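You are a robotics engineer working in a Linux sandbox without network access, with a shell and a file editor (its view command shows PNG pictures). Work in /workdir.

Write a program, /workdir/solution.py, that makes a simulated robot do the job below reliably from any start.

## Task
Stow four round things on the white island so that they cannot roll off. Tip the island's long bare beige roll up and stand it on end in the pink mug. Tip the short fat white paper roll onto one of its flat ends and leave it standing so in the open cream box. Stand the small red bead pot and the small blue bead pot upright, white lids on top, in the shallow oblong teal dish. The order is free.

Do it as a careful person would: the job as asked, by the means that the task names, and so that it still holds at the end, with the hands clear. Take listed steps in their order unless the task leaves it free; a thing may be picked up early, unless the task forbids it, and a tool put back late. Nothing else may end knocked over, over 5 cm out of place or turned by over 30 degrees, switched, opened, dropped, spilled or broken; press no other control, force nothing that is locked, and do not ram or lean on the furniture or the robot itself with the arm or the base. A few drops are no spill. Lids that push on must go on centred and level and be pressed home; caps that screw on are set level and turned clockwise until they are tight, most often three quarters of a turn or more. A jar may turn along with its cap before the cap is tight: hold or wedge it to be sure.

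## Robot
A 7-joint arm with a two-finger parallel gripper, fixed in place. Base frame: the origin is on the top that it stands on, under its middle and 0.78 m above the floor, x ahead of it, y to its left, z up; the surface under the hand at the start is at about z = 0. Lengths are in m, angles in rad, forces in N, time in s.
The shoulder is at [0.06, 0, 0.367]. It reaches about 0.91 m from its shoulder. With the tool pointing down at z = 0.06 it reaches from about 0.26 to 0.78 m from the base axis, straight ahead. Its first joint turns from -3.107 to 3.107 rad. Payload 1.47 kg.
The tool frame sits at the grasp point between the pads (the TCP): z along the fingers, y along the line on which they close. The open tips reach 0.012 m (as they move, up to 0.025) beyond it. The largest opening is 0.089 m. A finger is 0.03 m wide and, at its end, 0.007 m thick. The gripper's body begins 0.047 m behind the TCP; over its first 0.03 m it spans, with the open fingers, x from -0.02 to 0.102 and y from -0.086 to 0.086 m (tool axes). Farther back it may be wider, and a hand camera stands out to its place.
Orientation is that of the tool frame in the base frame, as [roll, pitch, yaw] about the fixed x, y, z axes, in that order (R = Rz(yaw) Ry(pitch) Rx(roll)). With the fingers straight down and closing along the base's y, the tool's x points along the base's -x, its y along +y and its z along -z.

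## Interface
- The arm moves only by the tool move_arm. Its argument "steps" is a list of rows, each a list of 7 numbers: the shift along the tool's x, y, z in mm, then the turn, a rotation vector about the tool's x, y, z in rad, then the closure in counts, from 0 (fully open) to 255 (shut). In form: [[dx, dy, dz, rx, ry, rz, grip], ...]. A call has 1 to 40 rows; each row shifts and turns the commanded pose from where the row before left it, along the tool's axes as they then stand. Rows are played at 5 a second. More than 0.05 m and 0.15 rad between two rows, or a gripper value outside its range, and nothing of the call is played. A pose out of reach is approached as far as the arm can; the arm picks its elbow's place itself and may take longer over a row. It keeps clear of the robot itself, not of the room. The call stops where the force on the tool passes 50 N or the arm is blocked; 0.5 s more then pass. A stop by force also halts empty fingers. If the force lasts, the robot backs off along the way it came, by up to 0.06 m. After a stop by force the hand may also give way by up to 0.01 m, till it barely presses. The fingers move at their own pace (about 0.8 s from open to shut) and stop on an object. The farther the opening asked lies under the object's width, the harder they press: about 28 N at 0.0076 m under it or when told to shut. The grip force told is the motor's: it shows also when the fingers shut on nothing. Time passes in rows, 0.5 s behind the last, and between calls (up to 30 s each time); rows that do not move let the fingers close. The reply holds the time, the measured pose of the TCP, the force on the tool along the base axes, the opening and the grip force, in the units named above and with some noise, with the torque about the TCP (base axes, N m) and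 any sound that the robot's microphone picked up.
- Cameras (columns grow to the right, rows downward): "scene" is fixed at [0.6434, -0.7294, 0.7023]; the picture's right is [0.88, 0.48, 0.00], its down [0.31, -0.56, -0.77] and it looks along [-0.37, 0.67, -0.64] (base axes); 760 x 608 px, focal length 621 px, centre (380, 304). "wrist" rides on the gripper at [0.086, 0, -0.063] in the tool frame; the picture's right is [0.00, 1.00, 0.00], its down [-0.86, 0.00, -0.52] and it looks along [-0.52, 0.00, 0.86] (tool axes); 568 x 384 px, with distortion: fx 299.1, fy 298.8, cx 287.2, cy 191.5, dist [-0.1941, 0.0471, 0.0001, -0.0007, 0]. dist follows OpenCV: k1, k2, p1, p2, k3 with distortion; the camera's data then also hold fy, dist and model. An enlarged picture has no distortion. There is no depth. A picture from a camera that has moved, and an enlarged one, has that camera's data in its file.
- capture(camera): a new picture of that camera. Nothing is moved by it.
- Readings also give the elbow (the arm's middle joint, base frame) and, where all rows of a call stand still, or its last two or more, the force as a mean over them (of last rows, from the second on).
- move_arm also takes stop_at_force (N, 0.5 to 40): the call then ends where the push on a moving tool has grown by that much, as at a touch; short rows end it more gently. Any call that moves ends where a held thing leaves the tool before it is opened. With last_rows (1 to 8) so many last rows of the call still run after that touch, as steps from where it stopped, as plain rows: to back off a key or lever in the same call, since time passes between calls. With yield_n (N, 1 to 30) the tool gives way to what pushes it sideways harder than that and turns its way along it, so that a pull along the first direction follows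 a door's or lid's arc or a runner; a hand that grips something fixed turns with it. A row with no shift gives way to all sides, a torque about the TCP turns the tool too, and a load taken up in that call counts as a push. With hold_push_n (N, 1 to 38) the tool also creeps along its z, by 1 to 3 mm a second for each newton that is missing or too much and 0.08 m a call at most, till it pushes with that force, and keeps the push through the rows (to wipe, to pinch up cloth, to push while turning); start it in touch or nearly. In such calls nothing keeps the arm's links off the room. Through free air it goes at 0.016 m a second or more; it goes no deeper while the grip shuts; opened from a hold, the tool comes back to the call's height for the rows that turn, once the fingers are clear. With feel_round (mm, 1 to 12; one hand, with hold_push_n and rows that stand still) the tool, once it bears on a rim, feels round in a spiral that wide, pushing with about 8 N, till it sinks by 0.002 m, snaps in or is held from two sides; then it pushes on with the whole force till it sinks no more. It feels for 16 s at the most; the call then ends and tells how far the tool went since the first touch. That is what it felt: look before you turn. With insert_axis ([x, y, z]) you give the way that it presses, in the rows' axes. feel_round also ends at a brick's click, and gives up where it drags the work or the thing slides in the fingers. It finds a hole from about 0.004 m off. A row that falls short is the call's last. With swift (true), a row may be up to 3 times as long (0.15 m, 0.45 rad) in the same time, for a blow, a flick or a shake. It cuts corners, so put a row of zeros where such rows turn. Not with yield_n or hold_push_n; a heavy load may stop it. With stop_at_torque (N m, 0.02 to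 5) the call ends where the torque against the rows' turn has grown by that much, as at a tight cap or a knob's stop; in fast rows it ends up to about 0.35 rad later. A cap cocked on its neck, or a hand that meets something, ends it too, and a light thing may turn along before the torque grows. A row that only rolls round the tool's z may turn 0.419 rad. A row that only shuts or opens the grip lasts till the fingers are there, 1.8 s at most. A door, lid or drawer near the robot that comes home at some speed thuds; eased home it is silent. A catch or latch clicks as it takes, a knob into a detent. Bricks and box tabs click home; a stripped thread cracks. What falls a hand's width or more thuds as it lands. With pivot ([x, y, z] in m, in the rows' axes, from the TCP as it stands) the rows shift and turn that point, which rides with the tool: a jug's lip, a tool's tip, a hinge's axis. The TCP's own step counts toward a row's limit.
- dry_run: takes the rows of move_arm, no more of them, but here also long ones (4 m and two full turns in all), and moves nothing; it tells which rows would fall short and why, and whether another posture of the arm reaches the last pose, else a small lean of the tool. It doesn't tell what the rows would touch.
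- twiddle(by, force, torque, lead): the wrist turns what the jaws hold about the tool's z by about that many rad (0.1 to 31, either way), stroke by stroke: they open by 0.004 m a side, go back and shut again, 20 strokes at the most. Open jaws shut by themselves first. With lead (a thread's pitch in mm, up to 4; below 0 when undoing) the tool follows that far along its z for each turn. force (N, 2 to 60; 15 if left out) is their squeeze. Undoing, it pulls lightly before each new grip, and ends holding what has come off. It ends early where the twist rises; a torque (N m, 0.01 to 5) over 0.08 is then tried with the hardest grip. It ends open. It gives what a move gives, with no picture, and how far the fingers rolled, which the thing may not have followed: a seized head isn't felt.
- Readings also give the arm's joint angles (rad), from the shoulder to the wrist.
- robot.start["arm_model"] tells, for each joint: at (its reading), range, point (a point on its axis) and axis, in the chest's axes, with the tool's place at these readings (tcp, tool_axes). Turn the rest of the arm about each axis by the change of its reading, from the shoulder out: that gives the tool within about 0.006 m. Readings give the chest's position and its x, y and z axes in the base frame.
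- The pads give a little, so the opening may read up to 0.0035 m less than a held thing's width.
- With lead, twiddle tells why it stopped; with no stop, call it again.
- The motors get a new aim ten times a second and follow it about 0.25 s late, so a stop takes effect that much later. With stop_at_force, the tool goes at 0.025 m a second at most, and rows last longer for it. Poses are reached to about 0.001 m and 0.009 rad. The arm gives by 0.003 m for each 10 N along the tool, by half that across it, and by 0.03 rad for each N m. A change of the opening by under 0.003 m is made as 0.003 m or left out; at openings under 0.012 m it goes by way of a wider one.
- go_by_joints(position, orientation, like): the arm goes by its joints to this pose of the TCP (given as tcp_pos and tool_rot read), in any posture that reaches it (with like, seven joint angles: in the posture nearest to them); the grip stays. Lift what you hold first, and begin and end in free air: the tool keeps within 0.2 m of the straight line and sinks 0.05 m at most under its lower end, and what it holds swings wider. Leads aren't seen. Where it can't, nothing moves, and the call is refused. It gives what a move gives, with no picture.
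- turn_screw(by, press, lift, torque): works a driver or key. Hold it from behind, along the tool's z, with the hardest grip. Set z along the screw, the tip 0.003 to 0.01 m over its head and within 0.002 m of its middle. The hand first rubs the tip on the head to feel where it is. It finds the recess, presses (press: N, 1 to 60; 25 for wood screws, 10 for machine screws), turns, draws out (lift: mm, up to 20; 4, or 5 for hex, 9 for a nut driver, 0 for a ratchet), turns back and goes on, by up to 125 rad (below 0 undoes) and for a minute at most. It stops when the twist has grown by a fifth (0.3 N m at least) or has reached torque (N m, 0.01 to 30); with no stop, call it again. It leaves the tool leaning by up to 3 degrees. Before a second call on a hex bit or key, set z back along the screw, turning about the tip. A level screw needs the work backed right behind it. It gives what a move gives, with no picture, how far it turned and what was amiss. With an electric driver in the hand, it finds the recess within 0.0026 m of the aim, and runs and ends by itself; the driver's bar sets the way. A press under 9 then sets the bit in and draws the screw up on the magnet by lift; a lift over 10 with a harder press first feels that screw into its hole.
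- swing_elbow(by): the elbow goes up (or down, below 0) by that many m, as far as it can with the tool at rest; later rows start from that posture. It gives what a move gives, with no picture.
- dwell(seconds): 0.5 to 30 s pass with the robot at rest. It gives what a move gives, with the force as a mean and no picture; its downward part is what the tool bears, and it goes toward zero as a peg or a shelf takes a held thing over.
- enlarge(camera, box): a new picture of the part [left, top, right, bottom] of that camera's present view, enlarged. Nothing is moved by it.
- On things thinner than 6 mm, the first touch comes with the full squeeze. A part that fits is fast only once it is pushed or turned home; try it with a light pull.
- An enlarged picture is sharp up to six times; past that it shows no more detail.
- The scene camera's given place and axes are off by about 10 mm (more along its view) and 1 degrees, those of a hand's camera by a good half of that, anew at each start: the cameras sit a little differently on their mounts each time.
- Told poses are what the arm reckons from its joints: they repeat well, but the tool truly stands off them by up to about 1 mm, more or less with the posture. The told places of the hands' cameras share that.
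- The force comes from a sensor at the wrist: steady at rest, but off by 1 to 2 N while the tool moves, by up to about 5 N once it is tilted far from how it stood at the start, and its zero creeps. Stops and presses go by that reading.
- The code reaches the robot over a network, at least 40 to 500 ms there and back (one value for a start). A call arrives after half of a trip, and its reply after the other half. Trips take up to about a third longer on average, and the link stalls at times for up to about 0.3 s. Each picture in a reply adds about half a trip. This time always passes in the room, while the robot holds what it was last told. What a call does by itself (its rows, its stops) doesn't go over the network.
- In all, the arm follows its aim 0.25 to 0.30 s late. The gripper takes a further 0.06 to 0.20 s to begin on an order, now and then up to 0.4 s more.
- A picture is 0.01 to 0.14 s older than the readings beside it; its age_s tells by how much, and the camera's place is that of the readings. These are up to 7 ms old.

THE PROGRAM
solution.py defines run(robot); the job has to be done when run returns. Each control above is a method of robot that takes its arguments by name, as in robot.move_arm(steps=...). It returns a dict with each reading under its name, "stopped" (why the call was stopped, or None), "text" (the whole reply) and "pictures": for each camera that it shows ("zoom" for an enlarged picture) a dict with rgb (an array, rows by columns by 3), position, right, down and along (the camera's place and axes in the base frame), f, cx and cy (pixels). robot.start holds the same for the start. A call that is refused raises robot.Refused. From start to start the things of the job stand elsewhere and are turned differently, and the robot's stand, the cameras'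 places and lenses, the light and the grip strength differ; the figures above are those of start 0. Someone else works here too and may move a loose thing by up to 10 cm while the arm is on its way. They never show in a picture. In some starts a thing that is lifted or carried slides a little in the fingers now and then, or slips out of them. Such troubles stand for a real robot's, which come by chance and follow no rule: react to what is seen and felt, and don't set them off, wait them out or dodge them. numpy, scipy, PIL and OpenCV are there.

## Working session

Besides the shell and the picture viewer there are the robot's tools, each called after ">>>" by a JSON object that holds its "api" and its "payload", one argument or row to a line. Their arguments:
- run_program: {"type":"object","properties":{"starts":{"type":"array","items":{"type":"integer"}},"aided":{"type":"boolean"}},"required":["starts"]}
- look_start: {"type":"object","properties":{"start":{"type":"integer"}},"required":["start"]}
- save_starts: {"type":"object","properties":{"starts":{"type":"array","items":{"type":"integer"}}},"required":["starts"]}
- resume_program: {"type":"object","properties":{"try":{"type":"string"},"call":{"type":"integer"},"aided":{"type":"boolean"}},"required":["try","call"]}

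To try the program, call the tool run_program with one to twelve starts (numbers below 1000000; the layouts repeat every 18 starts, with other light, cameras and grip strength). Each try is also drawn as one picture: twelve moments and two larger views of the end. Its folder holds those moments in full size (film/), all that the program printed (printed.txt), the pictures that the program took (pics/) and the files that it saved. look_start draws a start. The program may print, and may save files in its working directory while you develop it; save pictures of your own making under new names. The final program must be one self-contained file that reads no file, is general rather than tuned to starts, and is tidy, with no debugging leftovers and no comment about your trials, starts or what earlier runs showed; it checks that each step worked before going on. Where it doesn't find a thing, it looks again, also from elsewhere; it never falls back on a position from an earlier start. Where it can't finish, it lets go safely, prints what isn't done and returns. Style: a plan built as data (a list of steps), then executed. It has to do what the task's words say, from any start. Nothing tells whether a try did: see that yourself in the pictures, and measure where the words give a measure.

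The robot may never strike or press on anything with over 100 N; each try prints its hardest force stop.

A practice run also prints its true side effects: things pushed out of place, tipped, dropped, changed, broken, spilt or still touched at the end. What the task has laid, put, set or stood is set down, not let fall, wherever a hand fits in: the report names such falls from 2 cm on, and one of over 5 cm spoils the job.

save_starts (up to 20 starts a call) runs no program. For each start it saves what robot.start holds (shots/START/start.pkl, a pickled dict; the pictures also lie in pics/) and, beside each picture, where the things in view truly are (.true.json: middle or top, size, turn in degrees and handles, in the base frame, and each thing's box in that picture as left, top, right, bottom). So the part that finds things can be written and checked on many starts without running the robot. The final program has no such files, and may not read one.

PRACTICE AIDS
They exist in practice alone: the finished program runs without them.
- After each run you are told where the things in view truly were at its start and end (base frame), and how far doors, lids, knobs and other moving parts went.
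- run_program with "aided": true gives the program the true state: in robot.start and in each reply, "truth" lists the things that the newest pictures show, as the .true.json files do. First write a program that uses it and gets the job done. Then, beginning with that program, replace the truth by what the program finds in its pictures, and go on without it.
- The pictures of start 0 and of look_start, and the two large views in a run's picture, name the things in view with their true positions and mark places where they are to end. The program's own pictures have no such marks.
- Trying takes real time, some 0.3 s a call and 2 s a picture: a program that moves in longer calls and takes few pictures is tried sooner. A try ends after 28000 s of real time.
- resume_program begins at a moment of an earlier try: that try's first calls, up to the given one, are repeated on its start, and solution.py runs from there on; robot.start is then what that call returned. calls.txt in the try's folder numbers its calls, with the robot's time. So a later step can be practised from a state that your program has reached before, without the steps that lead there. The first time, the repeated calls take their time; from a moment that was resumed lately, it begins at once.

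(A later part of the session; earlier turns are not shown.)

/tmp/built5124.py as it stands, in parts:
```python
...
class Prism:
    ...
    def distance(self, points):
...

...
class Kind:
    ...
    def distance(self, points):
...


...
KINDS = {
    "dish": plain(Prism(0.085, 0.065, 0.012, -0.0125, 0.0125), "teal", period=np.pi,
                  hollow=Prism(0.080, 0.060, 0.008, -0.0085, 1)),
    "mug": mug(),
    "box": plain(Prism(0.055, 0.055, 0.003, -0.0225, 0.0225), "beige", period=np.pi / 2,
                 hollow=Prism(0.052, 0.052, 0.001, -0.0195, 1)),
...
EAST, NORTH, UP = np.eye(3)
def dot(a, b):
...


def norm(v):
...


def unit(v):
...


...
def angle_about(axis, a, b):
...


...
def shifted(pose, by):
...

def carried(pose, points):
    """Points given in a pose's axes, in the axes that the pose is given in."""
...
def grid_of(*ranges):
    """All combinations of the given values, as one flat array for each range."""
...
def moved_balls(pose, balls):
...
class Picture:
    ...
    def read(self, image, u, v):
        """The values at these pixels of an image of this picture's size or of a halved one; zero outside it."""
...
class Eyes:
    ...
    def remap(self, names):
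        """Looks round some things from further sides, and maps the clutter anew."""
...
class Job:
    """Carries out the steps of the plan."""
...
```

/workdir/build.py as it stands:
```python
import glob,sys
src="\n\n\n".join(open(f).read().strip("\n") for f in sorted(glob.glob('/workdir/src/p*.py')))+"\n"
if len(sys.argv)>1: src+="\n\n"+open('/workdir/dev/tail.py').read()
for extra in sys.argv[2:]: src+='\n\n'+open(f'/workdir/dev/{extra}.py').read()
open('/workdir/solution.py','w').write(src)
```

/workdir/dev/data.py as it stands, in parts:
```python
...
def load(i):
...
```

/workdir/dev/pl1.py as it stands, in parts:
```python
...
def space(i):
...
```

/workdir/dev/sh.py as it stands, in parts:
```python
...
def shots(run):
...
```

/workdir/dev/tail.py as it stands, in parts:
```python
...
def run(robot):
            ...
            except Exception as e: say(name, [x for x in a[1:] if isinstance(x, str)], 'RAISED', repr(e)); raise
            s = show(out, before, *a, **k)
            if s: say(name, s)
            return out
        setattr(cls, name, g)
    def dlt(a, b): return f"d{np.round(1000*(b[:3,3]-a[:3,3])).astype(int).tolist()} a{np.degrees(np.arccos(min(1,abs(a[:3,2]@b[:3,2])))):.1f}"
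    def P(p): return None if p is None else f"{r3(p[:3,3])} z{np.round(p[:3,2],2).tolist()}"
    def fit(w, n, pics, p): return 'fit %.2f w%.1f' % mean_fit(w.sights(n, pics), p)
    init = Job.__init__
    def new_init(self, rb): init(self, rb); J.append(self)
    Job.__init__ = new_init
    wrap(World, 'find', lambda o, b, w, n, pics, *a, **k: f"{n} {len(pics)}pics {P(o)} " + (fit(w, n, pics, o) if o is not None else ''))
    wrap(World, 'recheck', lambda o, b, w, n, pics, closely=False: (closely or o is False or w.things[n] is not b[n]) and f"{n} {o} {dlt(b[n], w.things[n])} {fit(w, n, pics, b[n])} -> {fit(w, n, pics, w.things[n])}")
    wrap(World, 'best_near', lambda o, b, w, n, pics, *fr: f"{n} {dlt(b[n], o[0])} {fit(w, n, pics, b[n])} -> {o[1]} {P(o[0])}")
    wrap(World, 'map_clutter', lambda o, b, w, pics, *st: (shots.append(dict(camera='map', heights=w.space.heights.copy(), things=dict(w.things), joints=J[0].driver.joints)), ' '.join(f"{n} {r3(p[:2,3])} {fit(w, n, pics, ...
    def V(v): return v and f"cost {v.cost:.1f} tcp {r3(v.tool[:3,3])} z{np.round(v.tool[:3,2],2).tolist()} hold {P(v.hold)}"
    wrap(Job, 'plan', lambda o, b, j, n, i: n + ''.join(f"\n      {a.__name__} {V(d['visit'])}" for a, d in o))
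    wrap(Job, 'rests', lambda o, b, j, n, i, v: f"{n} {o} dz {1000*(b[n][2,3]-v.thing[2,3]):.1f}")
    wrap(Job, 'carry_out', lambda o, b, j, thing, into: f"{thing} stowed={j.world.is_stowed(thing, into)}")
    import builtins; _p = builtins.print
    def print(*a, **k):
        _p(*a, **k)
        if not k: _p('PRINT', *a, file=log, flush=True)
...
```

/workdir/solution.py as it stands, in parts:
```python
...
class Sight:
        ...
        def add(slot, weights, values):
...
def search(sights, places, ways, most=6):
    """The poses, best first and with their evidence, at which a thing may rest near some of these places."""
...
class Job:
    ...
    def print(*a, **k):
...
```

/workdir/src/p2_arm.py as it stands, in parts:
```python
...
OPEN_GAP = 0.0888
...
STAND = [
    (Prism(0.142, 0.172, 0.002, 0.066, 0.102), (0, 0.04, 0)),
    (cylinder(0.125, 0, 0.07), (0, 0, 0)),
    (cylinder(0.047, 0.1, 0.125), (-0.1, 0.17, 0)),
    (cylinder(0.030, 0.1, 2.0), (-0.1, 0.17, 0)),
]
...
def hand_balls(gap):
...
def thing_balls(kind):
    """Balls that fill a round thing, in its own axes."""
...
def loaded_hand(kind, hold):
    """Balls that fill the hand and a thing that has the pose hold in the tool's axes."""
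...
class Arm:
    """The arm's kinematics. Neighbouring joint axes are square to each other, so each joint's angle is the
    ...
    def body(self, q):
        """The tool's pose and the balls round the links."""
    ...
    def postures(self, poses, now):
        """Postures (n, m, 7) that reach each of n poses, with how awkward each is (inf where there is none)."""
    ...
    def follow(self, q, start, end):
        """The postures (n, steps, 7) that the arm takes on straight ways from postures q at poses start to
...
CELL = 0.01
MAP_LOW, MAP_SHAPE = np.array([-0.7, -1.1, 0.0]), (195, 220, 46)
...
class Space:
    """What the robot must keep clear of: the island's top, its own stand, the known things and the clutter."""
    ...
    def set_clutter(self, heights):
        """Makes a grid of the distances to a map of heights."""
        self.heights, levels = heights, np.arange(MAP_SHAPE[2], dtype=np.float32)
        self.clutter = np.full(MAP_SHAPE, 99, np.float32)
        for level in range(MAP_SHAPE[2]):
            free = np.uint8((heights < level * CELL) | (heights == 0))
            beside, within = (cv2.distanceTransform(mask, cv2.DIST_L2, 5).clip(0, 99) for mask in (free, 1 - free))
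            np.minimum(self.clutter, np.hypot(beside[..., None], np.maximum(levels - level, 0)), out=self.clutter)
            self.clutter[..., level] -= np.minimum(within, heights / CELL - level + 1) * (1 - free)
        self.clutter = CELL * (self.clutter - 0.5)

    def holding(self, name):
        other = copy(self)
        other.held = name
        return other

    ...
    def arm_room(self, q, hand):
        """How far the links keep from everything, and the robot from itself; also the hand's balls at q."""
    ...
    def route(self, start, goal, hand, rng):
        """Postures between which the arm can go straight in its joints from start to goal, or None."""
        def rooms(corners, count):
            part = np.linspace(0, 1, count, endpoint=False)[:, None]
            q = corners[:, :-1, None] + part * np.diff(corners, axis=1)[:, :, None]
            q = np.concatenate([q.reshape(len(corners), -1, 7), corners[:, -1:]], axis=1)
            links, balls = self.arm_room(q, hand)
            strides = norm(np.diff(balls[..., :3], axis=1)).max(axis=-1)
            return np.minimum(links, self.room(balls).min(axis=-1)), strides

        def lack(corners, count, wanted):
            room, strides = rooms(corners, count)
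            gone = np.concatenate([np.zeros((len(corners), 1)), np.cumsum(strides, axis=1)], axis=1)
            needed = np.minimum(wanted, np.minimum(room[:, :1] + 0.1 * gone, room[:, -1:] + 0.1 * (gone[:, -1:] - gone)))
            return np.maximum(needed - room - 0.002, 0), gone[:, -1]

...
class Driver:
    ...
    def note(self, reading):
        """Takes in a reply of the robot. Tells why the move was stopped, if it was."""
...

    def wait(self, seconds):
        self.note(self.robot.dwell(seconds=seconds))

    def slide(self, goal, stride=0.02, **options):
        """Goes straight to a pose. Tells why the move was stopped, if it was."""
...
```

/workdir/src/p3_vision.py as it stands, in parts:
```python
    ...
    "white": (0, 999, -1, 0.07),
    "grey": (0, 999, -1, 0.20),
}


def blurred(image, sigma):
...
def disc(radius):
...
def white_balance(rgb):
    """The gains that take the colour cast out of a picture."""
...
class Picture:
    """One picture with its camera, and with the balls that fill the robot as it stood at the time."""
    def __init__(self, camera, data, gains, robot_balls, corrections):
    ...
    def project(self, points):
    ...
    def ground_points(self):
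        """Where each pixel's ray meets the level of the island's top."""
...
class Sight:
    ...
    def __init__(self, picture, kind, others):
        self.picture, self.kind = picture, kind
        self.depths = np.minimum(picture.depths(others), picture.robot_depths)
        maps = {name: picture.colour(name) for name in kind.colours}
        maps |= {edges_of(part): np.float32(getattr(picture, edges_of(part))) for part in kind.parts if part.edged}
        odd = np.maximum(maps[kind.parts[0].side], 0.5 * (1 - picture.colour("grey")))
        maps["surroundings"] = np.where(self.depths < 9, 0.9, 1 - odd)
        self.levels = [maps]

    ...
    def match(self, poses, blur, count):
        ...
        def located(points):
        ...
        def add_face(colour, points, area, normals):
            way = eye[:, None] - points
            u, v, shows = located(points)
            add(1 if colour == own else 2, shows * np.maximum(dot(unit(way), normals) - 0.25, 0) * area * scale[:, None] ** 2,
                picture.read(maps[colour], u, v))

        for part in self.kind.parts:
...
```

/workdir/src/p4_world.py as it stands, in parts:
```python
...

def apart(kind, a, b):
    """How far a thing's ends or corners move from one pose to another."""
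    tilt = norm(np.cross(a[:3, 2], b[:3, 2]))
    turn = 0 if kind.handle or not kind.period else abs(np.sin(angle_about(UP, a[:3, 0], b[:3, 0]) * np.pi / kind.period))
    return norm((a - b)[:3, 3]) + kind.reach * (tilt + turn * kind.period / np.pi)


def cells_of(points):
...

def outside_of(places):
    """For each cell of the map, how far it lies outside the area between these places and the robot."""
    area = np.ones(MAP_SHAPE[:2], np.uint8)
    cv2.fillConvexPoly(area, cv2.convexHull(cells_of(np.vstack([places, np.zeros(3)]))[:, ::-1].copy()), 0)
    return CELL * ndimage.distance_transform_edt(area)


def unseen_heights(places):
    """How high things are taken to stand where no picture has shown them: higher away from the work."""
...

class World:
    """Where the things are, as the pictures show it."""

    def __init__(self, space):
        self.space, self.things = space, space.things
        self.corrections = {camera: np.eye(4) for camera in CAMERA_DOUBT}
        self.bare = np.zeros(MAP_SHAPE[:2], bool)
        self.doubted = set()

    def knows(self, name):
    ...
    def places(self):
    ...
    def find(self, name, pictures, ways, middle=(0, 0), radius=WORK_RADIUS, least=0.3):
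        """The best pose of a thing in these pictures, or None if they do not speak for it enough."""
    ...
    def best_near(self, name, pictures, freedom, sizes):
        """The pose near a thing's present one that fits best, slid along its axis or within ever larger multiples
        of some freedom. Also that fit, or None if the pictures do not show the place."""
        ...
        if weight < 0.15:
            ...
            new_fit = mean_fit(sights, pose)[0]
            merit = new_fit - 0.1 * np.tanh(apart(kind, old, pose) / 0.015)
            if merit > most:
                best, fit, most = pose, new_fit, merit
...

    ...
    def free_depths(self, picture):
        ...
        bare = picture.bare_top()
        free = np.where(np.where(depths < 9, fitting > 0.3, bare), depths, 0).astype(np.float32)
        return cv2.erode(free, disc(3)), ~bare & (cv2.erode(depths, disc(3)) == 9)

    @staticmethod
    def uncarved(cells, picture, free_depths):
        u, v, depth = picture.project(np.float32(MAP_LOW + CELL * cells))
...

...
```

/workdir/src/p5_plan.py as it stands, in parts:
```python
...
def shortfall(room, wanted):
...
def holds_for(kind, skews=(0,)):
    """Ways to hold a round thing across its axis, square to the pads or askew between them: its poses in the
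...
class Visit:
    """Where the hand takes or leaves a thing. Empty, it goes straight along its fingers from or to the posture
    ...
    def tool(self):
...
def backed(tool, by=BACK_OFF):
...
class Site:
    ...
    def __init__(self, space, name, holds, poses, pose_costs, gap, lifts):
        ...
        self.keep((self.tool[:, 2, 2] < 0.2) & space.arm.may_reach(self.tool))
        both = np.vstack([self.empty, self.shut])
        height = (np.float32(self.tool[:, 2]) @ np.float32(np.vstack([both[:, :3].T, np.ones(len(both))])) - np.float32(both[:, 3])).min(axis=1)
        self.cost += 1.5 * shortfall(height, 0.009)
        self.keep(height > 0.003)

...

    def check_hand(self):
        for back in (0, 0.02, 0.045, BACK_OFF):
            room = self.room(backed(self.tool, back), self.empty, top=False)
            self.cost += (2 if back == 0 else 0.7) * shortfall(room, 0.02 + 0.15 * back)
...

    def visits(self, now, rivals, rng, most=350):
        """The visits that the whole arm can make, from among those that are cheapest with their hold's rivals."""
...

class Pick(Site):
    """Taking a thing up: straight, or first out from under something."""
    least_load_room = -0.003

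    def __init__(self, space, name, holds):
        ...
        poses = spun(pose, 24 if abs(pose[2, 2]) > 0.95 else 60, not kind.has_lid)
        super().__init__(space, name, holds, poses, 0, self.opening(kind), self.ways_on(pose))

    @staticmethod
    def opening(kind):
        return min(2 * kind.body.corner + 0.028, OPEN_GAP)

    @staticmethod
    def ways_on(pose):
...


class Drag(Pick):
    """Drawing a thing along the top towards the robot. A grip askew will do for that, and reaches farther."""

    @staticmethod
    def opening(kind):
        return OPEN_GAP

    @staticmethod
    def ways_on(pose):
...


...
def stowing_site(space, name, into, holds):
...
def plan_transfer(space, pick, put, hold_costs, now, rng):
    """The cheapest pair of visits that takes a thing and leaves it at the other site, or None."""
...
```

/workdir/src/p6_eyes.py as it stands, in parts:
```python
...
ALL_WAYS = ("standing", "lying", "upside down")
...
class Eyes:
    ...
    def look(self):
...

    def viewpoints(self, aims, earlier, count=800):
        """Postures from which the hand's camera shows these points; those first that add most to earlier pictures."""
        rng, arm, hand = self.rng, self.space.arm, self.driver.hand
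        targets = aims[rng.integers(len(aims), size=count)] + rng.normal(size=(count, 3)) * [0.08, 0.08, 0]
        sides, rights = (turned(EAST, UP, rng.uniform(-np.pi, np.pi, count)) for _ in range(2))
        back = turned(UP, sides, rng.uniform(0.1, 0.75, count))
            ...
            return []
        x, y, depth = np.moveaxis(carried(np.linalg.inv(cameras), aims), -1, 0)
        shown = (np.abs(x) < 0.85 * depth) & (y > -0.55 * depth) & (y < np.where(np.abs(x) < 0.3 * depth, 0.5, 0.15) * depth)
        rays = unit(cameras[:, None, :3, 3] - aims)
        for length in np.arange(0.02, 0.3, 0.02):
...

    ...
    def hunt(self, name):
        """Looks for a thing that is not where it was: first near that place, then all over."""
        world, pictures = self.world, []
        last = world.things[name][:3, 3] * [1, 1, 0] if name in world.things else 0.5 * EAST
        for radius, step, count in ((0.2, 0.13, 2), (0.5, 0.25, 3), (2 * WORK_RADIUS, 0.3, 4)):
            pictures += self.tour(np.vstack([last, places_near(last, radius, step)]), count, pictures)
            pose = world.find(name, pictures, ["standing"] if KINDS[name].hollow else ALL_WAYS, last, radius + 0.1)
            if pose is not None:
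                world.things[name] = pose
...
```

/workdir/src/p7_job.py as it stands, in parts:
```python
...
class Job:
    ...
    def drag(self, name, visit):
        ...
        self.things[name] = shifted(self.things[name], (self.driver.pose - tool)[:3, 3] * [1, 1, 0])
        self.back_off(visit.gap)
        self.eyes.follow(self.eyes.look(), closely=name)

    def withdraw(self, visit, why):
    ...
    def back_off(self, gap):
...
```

View /workdir/pics/w2.png

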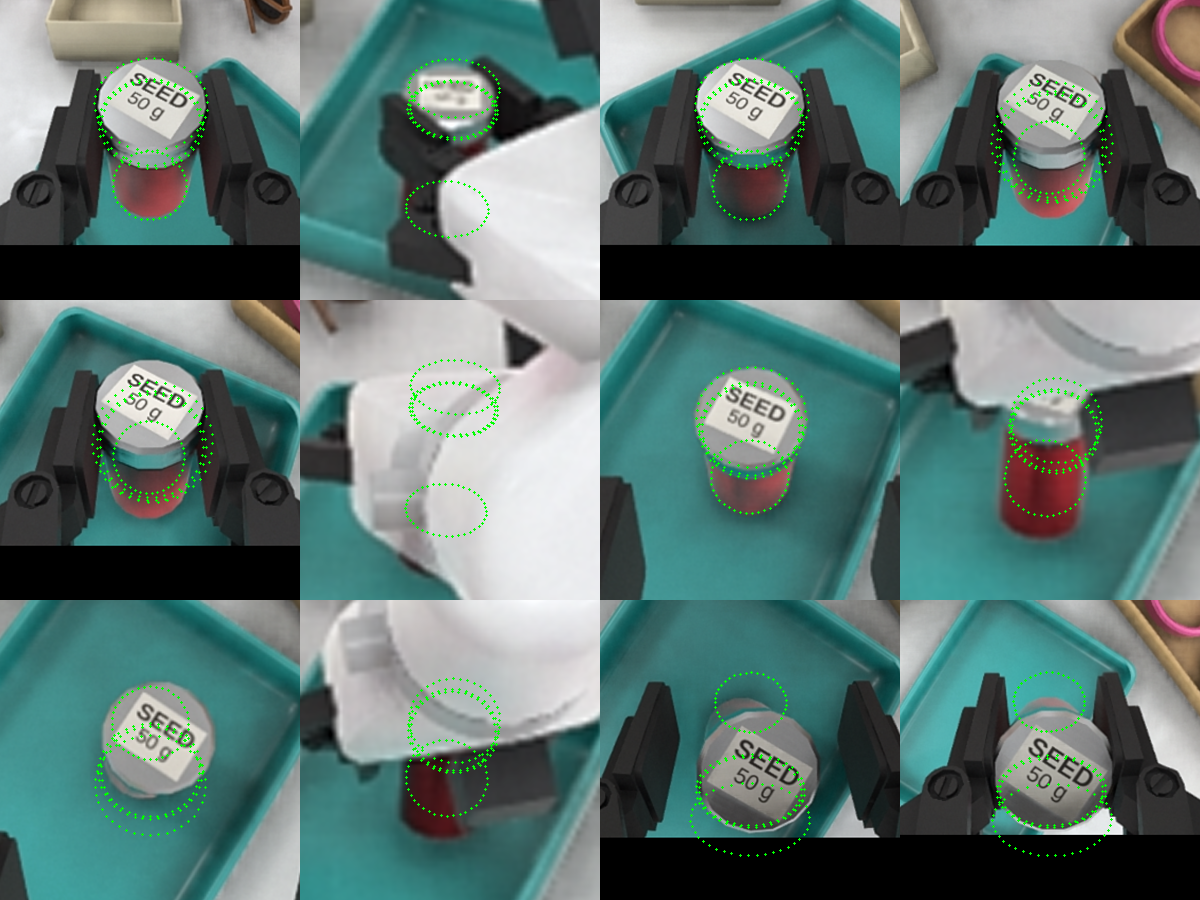

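View /workdir/pics/w.png

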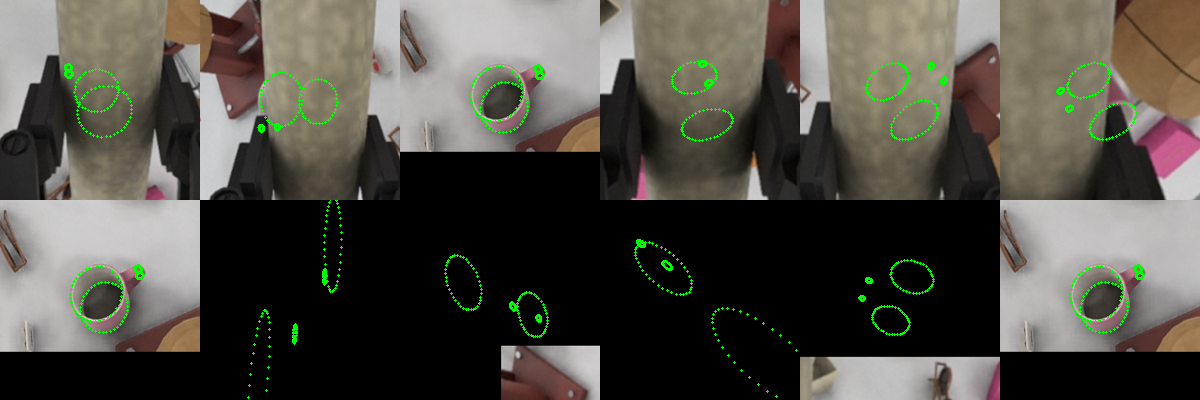

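```bash
cd /workdir && python3 - <<'EOF'
def sub(f,a,b):
    s=open(f).read(); assert s.count(a)==1,(f,a,s.count(a)); open(f,'w').write(s.replace(a,b))
sub('src/p4_world.py','''            merit = new_fit - 0.1 * np.tanh(apart(kind, old, pose) / 0.015)
''','''            merit = new_fit - 0.1 * np.tanh(apart(kind, old, pose) / 0.015) - 0.04 * tilt(old, pose) / kind.reach
''')
sub('src/p4_world.py','''def apart(kind, a, b):
    """How far a thing's ends or corners move from one pose to another."""
    tilt = norm(np.cross(a[:3, 2], b[:3, 2]))
''','''def tilt(a, b):
    return norm(np.cross(a[:3, 2], b[:3, 2]))


def apart(kind, a, b):
    """How far a thing's ends or corners move from one pose to another."""
''')
sub('src/p4_world.py','''kind.reach * (tilt + turn''','''kind.reach * (tilt(a, b) + turn''')
sub('src/p6_eyes.py','''        targets = aims[rng.integers(len(aims), size=count)] + rng.normal(size=(count, 3)) * [0.08, 0.08, 0]
''','''        scatter = 0.22 if self.space.held else 0.08
        targets = aims[rng.integers(len(aims), size=count)] + rng.normal(size=(count, 3)) * [scatter, scatter, 0]
''')
sub('src/p6_eyes.py','''        x, y, depth = np.moveaxis(carried(np.linalg.inv(cameras), aims), -1, 0)
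        shown = (np.abs(x) < 0.85 * depth) & (y > -0.55 * depth) & (y < np.where(np.abs(x) < 0.3 * depth, 0.5, 0.15) * depth)
''','''        local = carried(np.linalg.inv(cameras), aims)
        shown, depth = self.in_view(local), local[..., 2]
''')
sub('src/p6_eyes.py','''    def viewpoints(self''','''    def in_view(self, points):
        """Which points, given in its own axes, the hand's camera shows past the fingers and what they hold."""
        balls = moved_balls(np.linalg.inv(self.mount), self.driver.hand)
        centres, radii = np.split(balls[balls[:, 2] > 0.03], [3], axis=1)
        grazing = np.sqrt(np.maximum(dot(centres, centres) - (radii[:, 0] + 0.005) ** 2, 0))
        hidden = (unit(points) @ centres.T > grazing).any(axis=-1)
        return (np.abs(points[..., :2]) < points[..., 2:] * [0.85, 0.52]).all(axis=-1) & ~hidden

    def viewpoints(self''')
sub('src/p6_eyes.py','''            pose = world.find(name, pictures, ["standing"] if KINDS[name].hollow else ALL_WAYS, last, radius + 0.1)
''','''            pose = world.find(name, pictures, ways, last, radius + 0.1, least=0.12)
''')
sub('src/p6_eyes.py','''        world, pictures = self.world, []
''','''        world, pictures, ways = self.world, [], ["standing"] if KINDS[name].hollow else ALL_WAYS
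''')
sub('src/p7_job.py','''                self.back_off(visit.gap)
                pictures = self.eyes.look()
''','''                self.things[name] = shifted(visit.thing, (self.things[name] - visit.thing)[:3, 3] * [1, 1, 0])
                self.back_off(visit.gap)
                pictures = self.eyes.look()
''')
EOF
python3 build.py dev; cd dev; (python3 ih2.py pot 021_start37 021_start45 016_start36 > /tmp/a.txt &  python3 ih2.py paper 016_start48 016_start36 015_start17 015_start20 021_start4 > /tmp/b.txt; wait); cat /tmp/a.txt /tmp/b.txt
```

```text
01636  29 red  ang  170   12  -0   0 w[.39 .37] .66|  -0   0   0|   3   1   1|   2   0   2|  -4   0   1
01636  31 red  ang  170   14  -0   0 w[.28 .37] .75|   0   0   0|   3   0  -1|   2   1  -1|  -4   0  -0
01636  33 red  ang  170   14  -1   0 w[.25 .41] .63|  -0   0  -0|   3   0  -1|   2   0   0|  -5   0   0
01636  51 blue ang -180    1   0   0 w[.33 .38] .70|   0   0   0|   4   0  -0|   3   0   0|  -3   0  -0
01636  53 blue ang -180    1  -0   0 w[.28 .38] .64|   0   0   0|   5  -0  -0|   2  -1   2|  -3  -1   1
01636  55 blue ang -180    1  -0   0 w[.27 .37] .49|   0   0   0|   6  -0  -0|   5  -1  -0|  -2  -0  -0
02137  26 red  ang  100   -1   0   0 w[.02 .42] .41|   0   0   0|   3  -0   1|   5   0   1|  -5  -1   0
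02137  28 red  ang  100   -0   0   0 w[.01 .4 ] .44|   0   0   0|   4   0   1|   4   1   2|  -5  -1   0
02137  30 red  ang  100   -0   0   0 w[.02 .4 ] .31|  -0  -0   1|   2  -1   3|   1  -2   3|  -5  -3   4
02137  32 red  ang  100   -1   0   0 w[.   .41] .36|   0   0   0|   4   0   1|   3   0   2|  -4   0   1
02137  34 red  ang  100   -1   0   0 w[.   .44] .37|  -0   0   0|   3   0   1|   3   0   2|  -5  -0   0
02137  42 red  ang  170  -12 -10   0 w[.   .27] .00|   0   0   0|  10   0   0|  20  -0   0| -10   0   0
02137  44 red  ang  170  -11 -10   0 w[.04 .21] .02|   0   0   0|  10   0   0|  20  -0   0| -10  -0   0
02137  46 red  ang  170  -11 -10   0 w[.01 .24] .01|   0   0   0|  10  -0   0|  20  -0   0| -10   0   0
02137  54 blue ang  180   -0  -2   0 w[.23 .35] .61|  -0  -0   0|   3  -1  -0|   1  -0   0|  -6  -0   0
02137  56 blue ang  180    0  -1   0 w[.29 .34] .59|  -0   0   0|   1   1   0|   1   1   0|  -6   1   0
02137  58 blue ang  180    0  -1   0 w[.29 .27] .54|  -0   0   0|   2   0   0|   1   0   0|  -5   0   0
02145  36 red  ang  100   -1   3   0 w[.42 .52] .51|  -0   0   0|   3   2   0|   1   1   1|  -5   1   1
02145  38 red  ang  100   -2   3   0 w[.52 .48] .42|  -1  -0   2|   0  -0   4|   0  -0   5|  -4  -0   4
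02145  40 red  ang  100    1   3   0 w[.43 .42] .44|  -1  -0   2|   1  -0   4|  -0  -0   4|  -4  -0   4
02145  48 blue ang  170    0  -1   0 w[.15 .3 ] .52|  -0  -0  -0|   1   1   1|  -0   1   2|  -8   0  -0
02145  50 blue ang  170    0  -1   0 w[.08 .24] .53|  -0  -0  -0|   3  -0  -1|   1   0   0|  -8   0  -0
02145  52 blue ang  170    0  -1   0 w[.06 .24] .36|  -0   0   0|   3   0   0|   1   0   0| -10   5  -2
01517  40 pape ang  100    0   1   0 w[.12 .25] .36|  -0  -0   1|   1  -1   5|   1  -0   2|  -4  -1   3
01517  42 pape ang  100    2   4   0 w[.73 .24] .28|  -1   0   3|   0   1   4|  -0   1   5|  -4   1   4
01517  44 pape ang  100    2   4   0 w[.62 .26] .25|  -1   0   1|   1   0   4|   0   0   4|  -5   1   3
01520  46 pape ang -120    1   0   0 w[.73 .74] .24|   0   1  -0|   4   2  -0|   3   3  -1|  -3   2  -0
01520  48 pape ang -120    1  -2   0 w[.72 .74] .39|  -2  -1  -1|  -3  -3  -1|  -4  -3  -1|  -8  -2  -1
01520  50 pape ang -120    1  -1   0 w[.44 .06] .35|  -2  -1   0|  -2  -2   0|  -2  -3   0|  -8  -2   0
01636  73 pape ang -120    1  -0   0 w[.   .79] .23|  -0   1  -0|   3   3   0|   2   3   0|  -4   2  -0
01636  75 pape ang -120    2   0   0 w[.01 .79] .22|   1  -3  -1|   5  -3  -1|  20  -2  -0|   0  -4  -1
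01636  77 pape ang -120    2  -0   0 w[.   .09] .03|   0   0   0|  10  -0   0|  20  -0   0| -10   0   0
01648  74 pape ang -130   -2  -0   0 w[.72 .79] .20|  -3  -1   0|  -4  -2   0|  -4  -3   0|  -9  -1   0
01648  76 pape ang -130   -2  -0   0 w[.11 .79] .14|  -0  -2   1|   2  -3   1|   2  -4   2|  -3  -3   1
01648  78 pape ang -130   -2  -1   0 w[.01 .16] .03|   0   0   0|  10   0   0|  20  -0   0| -10  -0   0
02142  40 pape ang -120    1  -1   0 w[.1  .55] .48|   0  -0  -0|   4  -1  -1|   3  -1  -1|  -3  -1  -0
02142  42 pape ang -120    1  -0   0 w[.   .57] .50|  -0   0  -0|   3   1  -0|   2   1  -0| -10   0   0
02142  44 pape ang -120    2   0   0 w[. .] .34|   0   0   0|  10  -0   0|  20   0   0| -10   0   0
02145  60 pape ang -120    1   0   0 w[.58 .89] .59|  -0  -0  -0|   6   2  -0|   5   3  -1|  -5  -1  -1
02145  62 pape ang -120    1  -1   0 w[.11 .84] .19|  -1   2  -1|   1   4  -1|   0   4  -1|  -5   3  -1
02145  64 pape ang -120    1  -0   0 w[.08 .09] .54|   0   0   0|   5   1  -1|   4   1  -1| -10   0   0
02149  46 pape ang -130    1   0   0 w[.13 .61] .30|   1  -1   0|   6  -2   0|   5  -3   0|  -1  -2   0
02149  48 pape ang -130    1  -0   0 w[.17 .66] .53|   0  -0   0|   5   0  -0|   4  -0   0|  -3   0  -0
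02149  50 pape ang -130    1   1   0 w[.13 .1 ] .49|   0   0   0|   3   2   0|   4   1   1|  -2   1   1
```

```bash
cd /workdir && python3 build.py && awk 'length>120 {print FILENAME":"FNR": "$0}' src/p*.py; python3 -m pyflakes solution.py 2>&1 | head; python3 - <<'EOF'
import re,ast,collections
src=open('/workdir/solution.py').read(); t=ast.parse(src)
words=collections.Counter(re.findall(r'[A-Za-z_]\w*',src))
names=set()
for n in ast.walk(t):
    if isinstance(n,(ast.FunctionDef,ast.ClassDef)): names.add(n.name)
    if isinstance(n,ast.Name) and isinstance(n.ctx,ast.Store) and n.id.isupper(): names.add(n.id)
    if isinstance(n,ast.alias): names.add(n.asname or n.name)
print([n for n in names if words[n]<2])
st={n.attr for n in ast.walk(t) if isinstance(n,ast.Attribute) and isinstance(n.ctx,ast.Store)}
ld={n.attr for n in ast.walk(t) if isinstance(n,ast.Attribute) and isinstance(n.ctx,ast.Load)}
print('attrs never read',st-ld)
for f in ast.walk(t):
    if isinstance(f,ast.FunctionDef):
        s={n.id for n in ast.walk(f) if isinstance(n,ast.Name) and isinstance(n.ctx,ast.Store)}|{a.arg for a in f.args.args}
        l={n.id for n in ast.walk(f) if isinstance(n,ast.Name) and isinstance(n.ctx,ast.Load)}
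        if s-l-{'_','self'}: print(f.name,s-l-{'_','self'})
print([n for n in names if not re.search(r'(?<!def )(?<!class )\b'+n+r'\b',src)])
EOF
```

```text
src/p2_arm.py:291:             needed = np.minimum(wanted, np.minimum(room[:, :1] + 0.1 * gone, room[:, -1:] + 0.1 * (gone[:, -1:] - gone)))
src/p2_arm.py:305:             cost = length + 0.1 * norm(np.diff(corners, axis=1)).sum(axis=1) + 40 * short.max(axis=1) + 3 * short.sum(axis=1)
src/p3_vision.py:117:         values = cv2.remap(image, *(flat / round(self.size[0] / len(image))), cv2.INTER_LINEAR).reshape((-1,) + image.shape[2:])
src/p3_vision.py:124:         shows = (depth > 0.03) & (np.abs(u - self.centre[0]) < 500 + radius) & (np.abs(v - self.centre[1]) < 400 + radius)
src/p3_vision.py:232:             add(1 if colour == own else 2, shows * np.maximum(dot(unit(way), normals) - 0.25, 0) * area * scale[:, None] ** 2,
src/p3_vision.py:253:                 k, z = grid_of(np.arange(0, count, 2), shape.low + height * np.linspace(0, 1, max(levels // 2, 2) + 2)[1:-1])
src/p4_world.py:23:     turn = 0 if kind.handle or not kind.period else abs(np.sin(angle_about(UP, a[:3, 0], b[:3, 0]) * np.pi / kind.period))
src/p4_world.py:146:         return bool(inside and abs(foot[2] - hollow.low) < 0.014 and axis[2] > np.cos(0.45 if kind.reach > 0.1 else 0.25))
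src/p4_world.py:188:             off = np.array([picture.project(moved[index])[:2] - seen for index, picture, seen in sightings]).reshape(-1, 2)
src/p4_world.py:249:         jutting &= ndimage.binary_propagation(grounded > 0.05, np.ones((3, 3)), jutting.any(axis=2) | (grounded > 0))[..., None]
src/p4_world.py:253:         needed = np.min([np.full(len(floor), 3)] + [np.where(norm(floor - place) < 0.3, 2, 3) for place in studied], axis=0)
src/p4_world.py:255:         self.space.set_clutter(np.minimum(hull, np.maximum(ndimage.maximum_filter(proven + 0.02 * (proven > 0), 7), unseen)))
src/p5_plan.py:79:         height = (np.float32(self.tool[:, 2]) @ np.float32(np.vstack([both[:, :3].T, np.ones(len(both))])) - np.float32(both[:, 3])).min(axis=1)
src/p5_plan.py:98:             self.cost += 2 * np.exp(-norm((self.tool - tool)[:, :3, 3]) / 0.03 - norm((self.tool - tool)[:, :3, 2]) / 0.4)
src/p5_plan.py:140:             found += [(self.hold[chosen[k]], Visit(self.holds[self.hold[chosen[k]]], things[k], lift, out[k, -1], up[k], self.gap, total[k]))
src/p5_plan.py:217:     best = [k for mask in (standing, ~standing) for k in np.flatnonzero(mask)[np.argsort(costs[mask])[:6]] if room[k] > 0.02]
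src/p5_plan.py:235:         pairs = sorted(((hold_costs[hold] + take.cost + leave.cost + 0.2 * norm(take.raised - leave.raised), take, leave)
src/p5_plan.py:238:             if space.holding(pick.name).route(take.raised, leave.raised, loaded_hand(pick.kind, take.hold), rng) is not None:
python3.13: No module named pyflakes
['run', 'wait']
attrs never read {'heights'}
opening {'kind'}
['run', 'wait']
```

```bash
cd /workdir && cp -r src src_bak && python3 - <<'EOF'
def sub(f,a,b):
    s=open(f).read(); assert s.count(a)==1,(f,a,s.count(a)); open(f,'w').write(s.replace(a,b))
A,V,W,P='src/p2_arm.py','src/p3_vision.py','src/p4_world.py','src/p5_plan.py'
sub(A,'''            needed = np.minimum(wanted, np.minimum(room[:, :1] + 0.1 * gone, room[:, -1:] + 0.1 * (gone[:, -1:] - gone)))
            return np.maximum(needed - room - 0.002, 0), gone[:, -1]
''','''            near_ends = np.minimum(room[:, :1] + 0.1 * gone, room[:, -1:] + 0.1 * (gone[:, -1:] - gone))
            return np.maximum(np.minimum(wanted, near_ends) - room - 0.002, 0), gone[:, -1]
''')
sub(A,'''            cost = length + 0.1 * norm(np.diff(corners, axis=1)).sum(axis=1) + 40 * short.max(axis=1) + 3 * short.sum(axis=1)
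            best = corners[np.argmin(cost)]
''','''            turning = norm(np.diff(corners, axis=1)).sum(axis=1)
            best = corners[np.argmin(length + 0.1 * turning + 40 * short.max(axis=1) + 3 * short.sum(axis=1))]
''')
sub(A,'''        self.heights, levels = heights, np.arange(MAP_SHAPE[2], dtype=np.float32)
''','''        levels = np.arange(MAP_SHAPE[2], dtype=np.float32)
''')
sub(A,'''    def wait(self, seconds):
        self.note(self.robot.dwell(seconds=seconds))

''','')
sub(A,'''        def rooms(corners, count):
''','''        def rooms(corners, count):
            """The room at even steps along routes, and how far the hand goes in each step."""
''')
sub(A,'''        def lack(corners, count, wanted):
''','''        def lack(corners, count, wanted):
            """How much room is missing along routes, of which less is asked near their ends; and their lengths."""
''')
sub(A,'''    def holding(self, name):
''','''    def holding(self, name):
        """The same space as it is once a thing has been taken up."""
''')
sub(V,'''        values = cv2.remap(image, *(flat / round(self.size[0] / len(image))), cv2.INTER_LINEAR).reshape((-1,) + image.shape[2:])
        return values[:u.size].reshape(u.shape + image.shape[2:])
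''','''        values = cv2.remap(image, *(flat / round(self.size[0] / len(image))), cv2.INTER_LINEAR)
        return values.reshape((-1,) + image.shape[2:])[:u.size].reshape(u.shape + image.shape[2:])
''')
sub(V,'''        shows = (depth > 0.03) & (np.abs(u - self.centre[0]) < 500 + radius) & (np.abs(v - self.centre[1]) < 400 + radius)
        drawn = np.full(self.size, 9, np.float32)
''','''        across, down = np.abs(u - self.centre[0]) - radius, np.abs(v - self.centre[1]) - radius
        shows = (depth > 0.03) & (across < 500) & (down < 400)
        drawn = np.full(self.size, FAR, np.float32)
''')
sub(V,'''    "grey": (0, 999, -1, 0.20),
}
''','''    "grey": (0, 999, -1, 0.20),
}
FAR = 9.0  # the depth of a pixel that shows nothing known
''')
sub(V,'np.where(self.depths < 9, 0.9','np.where(self.depths < FAR, 0.9')
sub(V,'''            way = eye[:, None] - points
            u, v, shows = located(points)
            add(1 if colour == own else 2, shows * np.maximum(dot(unit(way), normals) - 0.25, 0) * area * scale[:, None] ** 2,
                picture.read(maps[colour], u, v))
''','''            u, v, shows = located(points)
            pixels = np.maximum(dot(unit(eye[:, None] - points), normals) - 0.25, 0) * area * scale[:, None] ** 2
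            add(1 if colour == own else 2, shows * pixels, picture.read(maps[colour], u, v))
''')
sub(V,'''                k, z = grid_of(np.arange(0, count, 2), shape.low + height * np.linspace(0, 1, max(levels // 2, 2) + 2)[1:-1])
''','''                rows = np.linspace(shape.low, shape.high, max(levels // 2, 2) + 2)[1:-1]
                k, z = grid_of(np.arange(0, count, 2), rows)
''')
sub(W,'''    turn = 0 if kind.handle or not kind.period else abs(np.sin(angle_about(UP, a[:3, 0], b[:3, 0]) * np.pi / kind.period))
    return norm((a - b)[:3, 3]) + kind.reach * (tilt(a, b) + turn * kind.period / np.pi)
''','''    turn = 0
    if kind.period and not kind.handle:
        turn = abs(np.sin(angle_about(UP, a[:3, 0], b[:3, 0]) * np.pi / kind.period)) * kind.period / np.pi
    return norm((a - b)[:3, 3]) + kind.reach * (tilt(a, b) + turn)
''')
sub(W,'''        return bool(inside and abs(foot[2] - hollow.low) < 0.014 and axis[2] > np.cos(0.45 if kind.reach > 0.1 else 0.25))
''','''        most_lean = 0.45 if kind.reach > 0.1 else 0.25
        return bool(inside and abs(foot[2] - hollow.low) < 0.014 and axis[2] > np.cos(most_lean))
''')
sub(W,'''            off = np.array([picture.project(moved[index])[:2] - seen for index, picture, seen in sightings]).reshape(-1, 2)
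''','''            off = np.reshape([picture.project(moved[index])[:2] - seen for index, picture, seen in sightings], (-1, 2))
''')
sub(W,'np.where(np.where(depths < 9, fitting','np.where(np.where(depths < FAR, fitting')
sub(W,'(cv2.erode(depths, disc(3)) == 9)','(cv2.erode(depths, disc(3)) == FAR)')
s=open(W).read(); i=s.index('    @staticmethod\n    def uncarved')
s=s[:i]+'''    def carve(self, pictures, free_depths):
        """The cells of the map that no picture shows to be free, and that no known thing fills."""
        cells = np.indices(MAP_SHAPE, np.int16).reshape(3, -1).T
        for picture, free in zip(pictures, free_depths):
            kept = []
            for some in np.array_split(cells, 20):
                u, v, depth = picture.project(points_of(some))
                kept.append(some[(picture.read(free, u, v) < depth + CELL) | (depth < 0.02)])
            cells = np.vstack(kept)
        under_plate = replace(STAND[0][0], low=0), STAND[0][1]
        solids = [(prism, shifted(np.eye(4), at)) for prism, at in [*STAND, under_plate]]
        solids += [(replace(KINDS[name], hollow=None), pose) for name, pose in self.things.items() if self.knows(name)]
        for solid, pose in solids:
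            cells = cells[solid.distance(carried(np.float32(np.linalg.inv(pose)), points_of(cells))) > 1.2 * CELL]
        return cells

    def witnesses(self, cells, pictures, unknowns):
        """For each cell, in how many pictures something there hides a bit of the top that shows from elsewhere."""
        count = np.zeros(len(cells))
        for picture, unknown in zip(pictures, unknowns):
            ground = np.float32((picture.ground_points() - MAP_LOW) / CELL)
            bare = cv2.remap(np.float32(self.bare), ground[..., 1], ground[..., 0], cv2.INTER_LINEAR) > 0.9
            u, v, depth = picture.project(points_of(cells))
            count += (picture.read(cv2.dilate(np.float32(unknown & bare), disc(1)), u, v) > 0.5) & (depth > 0)
        return count

    def map_clutter(self, pictures, studied=()):
        """Maps how high other things may stand, by carving out all that the pictures show to be free.
        Of what is left, that counts as flat which has no witnesses although it was seen from three sides,
        or from two near the studied places."""
        floor = MAP_LOW + CELL * np.stack([*np.indices(MAP_SHAPE[:2]), np.zeros(MAP_SHAPE[:2])], axis=-1)
        free_depths, unknowns = zip(*map(self.free_depths, pictures))
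        self.bare, sides = np.zeros(MAP_SHAPE[:2], bool), np.zeros(MAP_SHAPE[:2] + (8,), bool)
        for picture, free in zip(pictures, free_depths):
            u, v, depth = picture.project(floor)
            self.bare |= (picture.read(free, u, v) > FAR - 0.1) & (depth > 0)
            side = np.floor(angle_about(UP, EAST, (picture.pose[:3, 3] - floor) * [1, 1, 0]) * 4 / np.pi) % 8
            sides |= (side[..., None] == np.arange(8)) & picture.shows(floor)[..., None]
        cells, volume = self.carve(pictures, free_depths), np.zeros(MAP_SHAPE, np.int8)
        volume[tuple(cells.T)] = 1 + self.witnesses(cells, pictures, unknowns)
        proven, possible = heights_in(volume)
        possible[tuple(cells_of(self.balls()[:, :3]).T)] = 0
        needed = 3 - np.any([norm(floor - place) < 0.3 for place in studied], axis=0)
        unseen = np.where(sides.sum(axis=-1) >= needed, 0, unseen_heights(self.places))
        near_proven = ndimage.maximum_filter(proven + 0.02 * (proven > 0), 7)
        self.space.set_clutter(np.minimum(possible, np.maximum(near_proven, unseen)))
'''
open(W,'w').write(s)
sub(W,'''def outside_of(places):''','''def points_of(cells):
    return np.float32(MAP_LOW + CELL * cells)


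def outside_of(places):''')
sub(W,'''class World:
''','''def heights_in(volume):
    """How high something is proven to stand at each place, and how high it may. The volume holds 0 for a free cell,
    else 1 more than its witnesses. Nothing floats: a cell counts near a column, or as a low part that juts out."""
    levels = CELL * (np.arange(MAP_SHAPE[2], dtype=np.float32) + 0.5)
    columns = (levels * np.logical_and.accumulate(volume > 0, axis=2)).max(axis=2)
    held_up = levels <= ndimage.maximum_filter(columns, 7)[..., None]
    jutting = (volume > 3) & (levels < 0.15)
    attached = ndimage.binary_propagation(columns > 0.05, np.ones((3, 3)), jutting.any(axis=2) | (columns > 0))
    sure = ((volume > 2) & held_up) | (jutting & attached[..., None])
    return (levels * sure).max(axis=2), (levels * (sure | ((volume > 0) & held_up))).max(axis=2)


class World:
''')
sub(P,'''        both = np.vstack([self.empty, self.shut])
        height = (np.float32(self.tool[:, 2]) @ np.float32(np.vstack([both[:, :3].T, np.ones(len(both))])) - np.float32(both[:, 3])).min(axis=1)
''','''        both = np.float32(np.vstack([self.empty, self.shut]))
        height = self.tool[:, 2, 3] + (np.float32(self.tool[:, 2, :3]) @ both[:, :3].T - both[:, 3]).min(axis=1)
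''')
sub(P,'''            self.cost += 2 * np.exp(-norm((self.tool - tool)[:, :3, 3]) / 0.03 - norm((self.tool - tool)[:, :3, 2]) / 0.4)
''','''            off = self.tool - tool
            self.cost += 2 * np.exp(-norm(off[:, :3, 3]) / 0.03 - norm(off[:, :3, 2]) / 0.4)
''')
sub(P,'''    def check_hand(self):
''','''    def check_hand(self):
        """Keeps the visits at which the hand has room, on its way in too."""
''')
s=open(P).read(); i=s.index('    def visits(self'); j=s.index('class Pick(Site)')
s=s[:i]+'''    def shortlist(self, now, rivals, rng, most=350):
        """Some visits that are cheap together with their hold's rivals, each with a free posture and its cost."""
        chosen = np.argsort(self.cost + rivals[self.hold] + rng.gumbel(size=len(self.cost)) * 0.4)[:1200]
        q, awkward = self.space.arm.postures(self.tool[chosen], now)
        awkward = (awkward + 0.15 * rng.random(awkward.shape)).reshape(len(chosen), 8, -1)
        q = q[np.arange(len(chosen))[:, None], awkward.argmin(axis=2) + np.arange(8) * awkward.shape[2]].reshape(-1, 7)
        chosen = np.repeat(chosen, 8)
        cost = self.cost[chosen] + awkward.min(axis=2).ravel()
        order = np.argsort(cost + rivals[self.hold[chosen]] + rng.gumbel(size=len(cost)) * 0.25)[:4 * most]
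        order = order[np.isfinite(cost[order])]
        order = order[self.space.arm_room(q[order], self.empty)[0] > 0.012][:most]
        return chosen[order], q[order], cost[order]

    def lifted(self, q, tools, things, lift):
        """The postures at the end of a lift; the room for the robot on the way, or 0; and the room for the load."""
        room, load_room = np.inf, np.inf
        for start, end in zip(np.vstack([np.zeros(3), lift]), lift):
            track, reached = self.space.arm.follow(q, shifted(tools, start), shifted(tools, end))
            q = track[:, -1]
            room = np.minimum(room, self.space.arm_room(q, self.shut)[0] * reached)
            for shift in np.linspace(start, end, int(norm(end - start) / 0.025) + 2)[1:]:
                room = np.minimum(room, self.room(shifted(tools, shift), self.shut) + 0.008)
                load_room = np.minimum(load_room, self.room(shifted(things, shift), thing_balls(self.kind), top=False))
        return q, room, load_room

    def visits(self, now, rivals, rng):
        """The visits from the shortlist that the whole arm can make, each with the number of its hold."""
        chosen, q, cost = self.shortlist(now, rivals, rng) if len(self.cost) else ([], None, None)
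        if not len(chosen):
            return []
        tools, things, holds, found = self.tool[chosen], self.poses[self.pose[chosen]], self.hold[chosen], []
        out, reached = self.space.arm.follow(q, tools, backed(tools))
        room_out = self.space.arm_room(out[:, ::3], self.empty)[0].min(axis=1) * reached
        for extra, lift in enumerate(self.lifts):
            raised, room, load_room = self.lifted(q, tools, things, lift)
            room = np.minimum(room, room_out)
            total = cost + 0.4 * extra + 2 * shortfall(room, 0.035) + 1.5 * shortfall(load_room, 0.012)
            for k in np.flatnonzero((room > 0.012) & (load_room > self.least_load_room)):
                visit = Visit(self.holds[holds[k]], things[k], lift, out[k, -1], raised[k], self.gap, total[k])
                found.append((holds[k], visit))
        return found


'''+s[j:]
open(P,'w').write(s)
sub(P,'''    best = [k for mask in (standing, ~standing) for k in np.flatnonzero(mask)[np.argsort(costs[mask])[:6]] if room[k] > 0.02]
''','''    best = [k for mask in (standing, ~standing) for k in np.flatnonzero(mask)[np.argsort(costs[mask])[:6]]
            if room[k] > 0.02]
''')
sub(P,'''        pairs = sorted(((hold_costs[hold] + take.cost + leave.cost + 0.2 * norm(take.raised - leave.raised), take, leave)
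                        for hold, take in takes for same, leave in leaves if same == hold), key=lambda pair: pair[0])
        for _, take, leave in pairs[:40:8]:
            if space.holding(pick.name).route(take.raised, leave.raised, loaded_hand(pick.kind, take.hold), rng) is not None:
                return take, leave
''','''        pairs = [(hold_costs[hold] + take.cost + leave.cost + 0.2 * norm(take.raised - leave.raised), take, leave)
                 for hold, take in takes for same, leave in leaves if same == hold]
        for _, take, leave in sorted(pairs, key=lambda pair: pair[0])[:40:8]:
            hand = loaded_hand(pick.kind, take.hold)
            if space.holding(pick.name).route(take.raised, leave.raised, hand, rng) is not None:
                return take, leave
''')
sub(P,'''        super().__init__(space, name, holds, poses, 0, self.opening(kind), self.ways_on(pose))

    @staticmethod
    def opening(kind):
        return min(2 * kind.body.corner + 0.028, OPEN_GAP)
''','''        gap = min(2 * kind.body.corner + self.spare_gap, OPEN_GAP)
        super().__init__(space, name, holds, poses, 0, gap, self.ways_on(pose))
''')
sub(P,'''    least_load_room = -0.003
''','''    least_load_room, spare_gap = -0.003, 0.028
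''')
sub(P,'''reaches farther."""

    @staticmethod
    def opening(kind):
        return OPEN_GAP
''','''reaches farther."""
    spare_gap = OPEN_GAP
''')
sub('dev/tail.py',"heights=w.space.heights.copy()","heights=H[-1]")
sub('dev/tail.py',"    init = Job.__init__\n","    H = []; _sc = Space.set_clutter; Space.set_clutter = lambda s, h: (H.append(h), _sc(s, h))[1]\n    init = Job.__init__\n")
EOF
python3 - <<'EOF'
import glob
src="\n\n\n".join(open(f).read().strip("\n") for f in sorted(glob.glob('/workdir/src_bak/p*.py')))+"\n"
open('/tmp/oldsol.py','w').write(src)
EOF
python3 build.py; awk 'length>120 {print FILENAME":"FNR": "$0}' src/p*.py; cat > dev/same.py <<'EOF'
from sh import *
sys.path.insert(0,'/tmp'); import oldsol as o
for run in sys.argv[1:]:
    s,S,arm=shots(run); k=[i for i,x in enumerate(S) if x['camera']=='map'][0]; out=[]
    for M in(o,m):
        P=[M.Picture(x['camera'],x['data'],M.white_balance(x['data']['rgb']),np.vstack([arm.body(x['joints'])[1],M.moved_balls(x['pose'],M.hand_balls(x['gap']))]),S[k+1]['corr']) for x in S[:k]]
        w=M.World(M.Space(M.Arm(s))); w.things.update(S[k]['things']); t=time.time()
        w.map_clutter(P,w.places[:2]); c1=w.space.clutter.copy(); w.map_clutter(P); res=[]
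        for st in M.PLAN:
            holds,costs=M.holds_for(M.KINDS[st['thing']])
            v=M.plan_transfer(w.space,M.Pick(w.space,st['thing'],holds),M.stowing_site(w.space,st['thing'],st['into'],holds),costs,S[k]['joints'],np.random.default_rng(1))
            res.append(v and [round(x.cost,3) for x in v])
        out.append((c1,w.space.clutter,w.bare)); print(res,round(time.time()-t,1))
    print(run,[np.abs(np.float32(a)-b).max() for a,b in zip(*out)])
EOF
cd dev; python3 same.py 021_start45 015_start26
```

```text
[[np.float64(0.177), np.float64(0.163)], [np.float64(0.135), np.float64(0.169)], [np.float64(0.31), np.float64(0.578)], [np.float64(0.822), np.float64(0.27)]] 12.5
[[np.float64(0.177), np.float64(0.163)], [np.float64(0.135), np.float64(0.169)], [np.float64(0.31), np.float64(0.578)], [np.float64(0.822), np.float64(0.27)]] 12.4
021_start45 [np.float32(0.0), np.float32(0.0), np.float32(0.0)]
[[np.float64(0.437), np.float64(0.343)], [np.float64(0.296), np.float64(0.315)], [np.float64(0.412), np.float64(0.754)], [np.float64(0.571), np.float64(0.561)]] 13.9
[[np.float64(0.437), np.float64(0.343)], [np.float64(0.296), np.float64(0.315)], [np.float64(0.412), np.float64(0.754)], [np.float64(0.571), np.float64(0.561)]] 13.8
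015_start26 [np.float32(0.0), np.float32(0.0), np.float32(0.0)]
```

```bash
cd /workdir && rm -rf src_bak && python3 build.py dev jl
```

```text
(no output)
```

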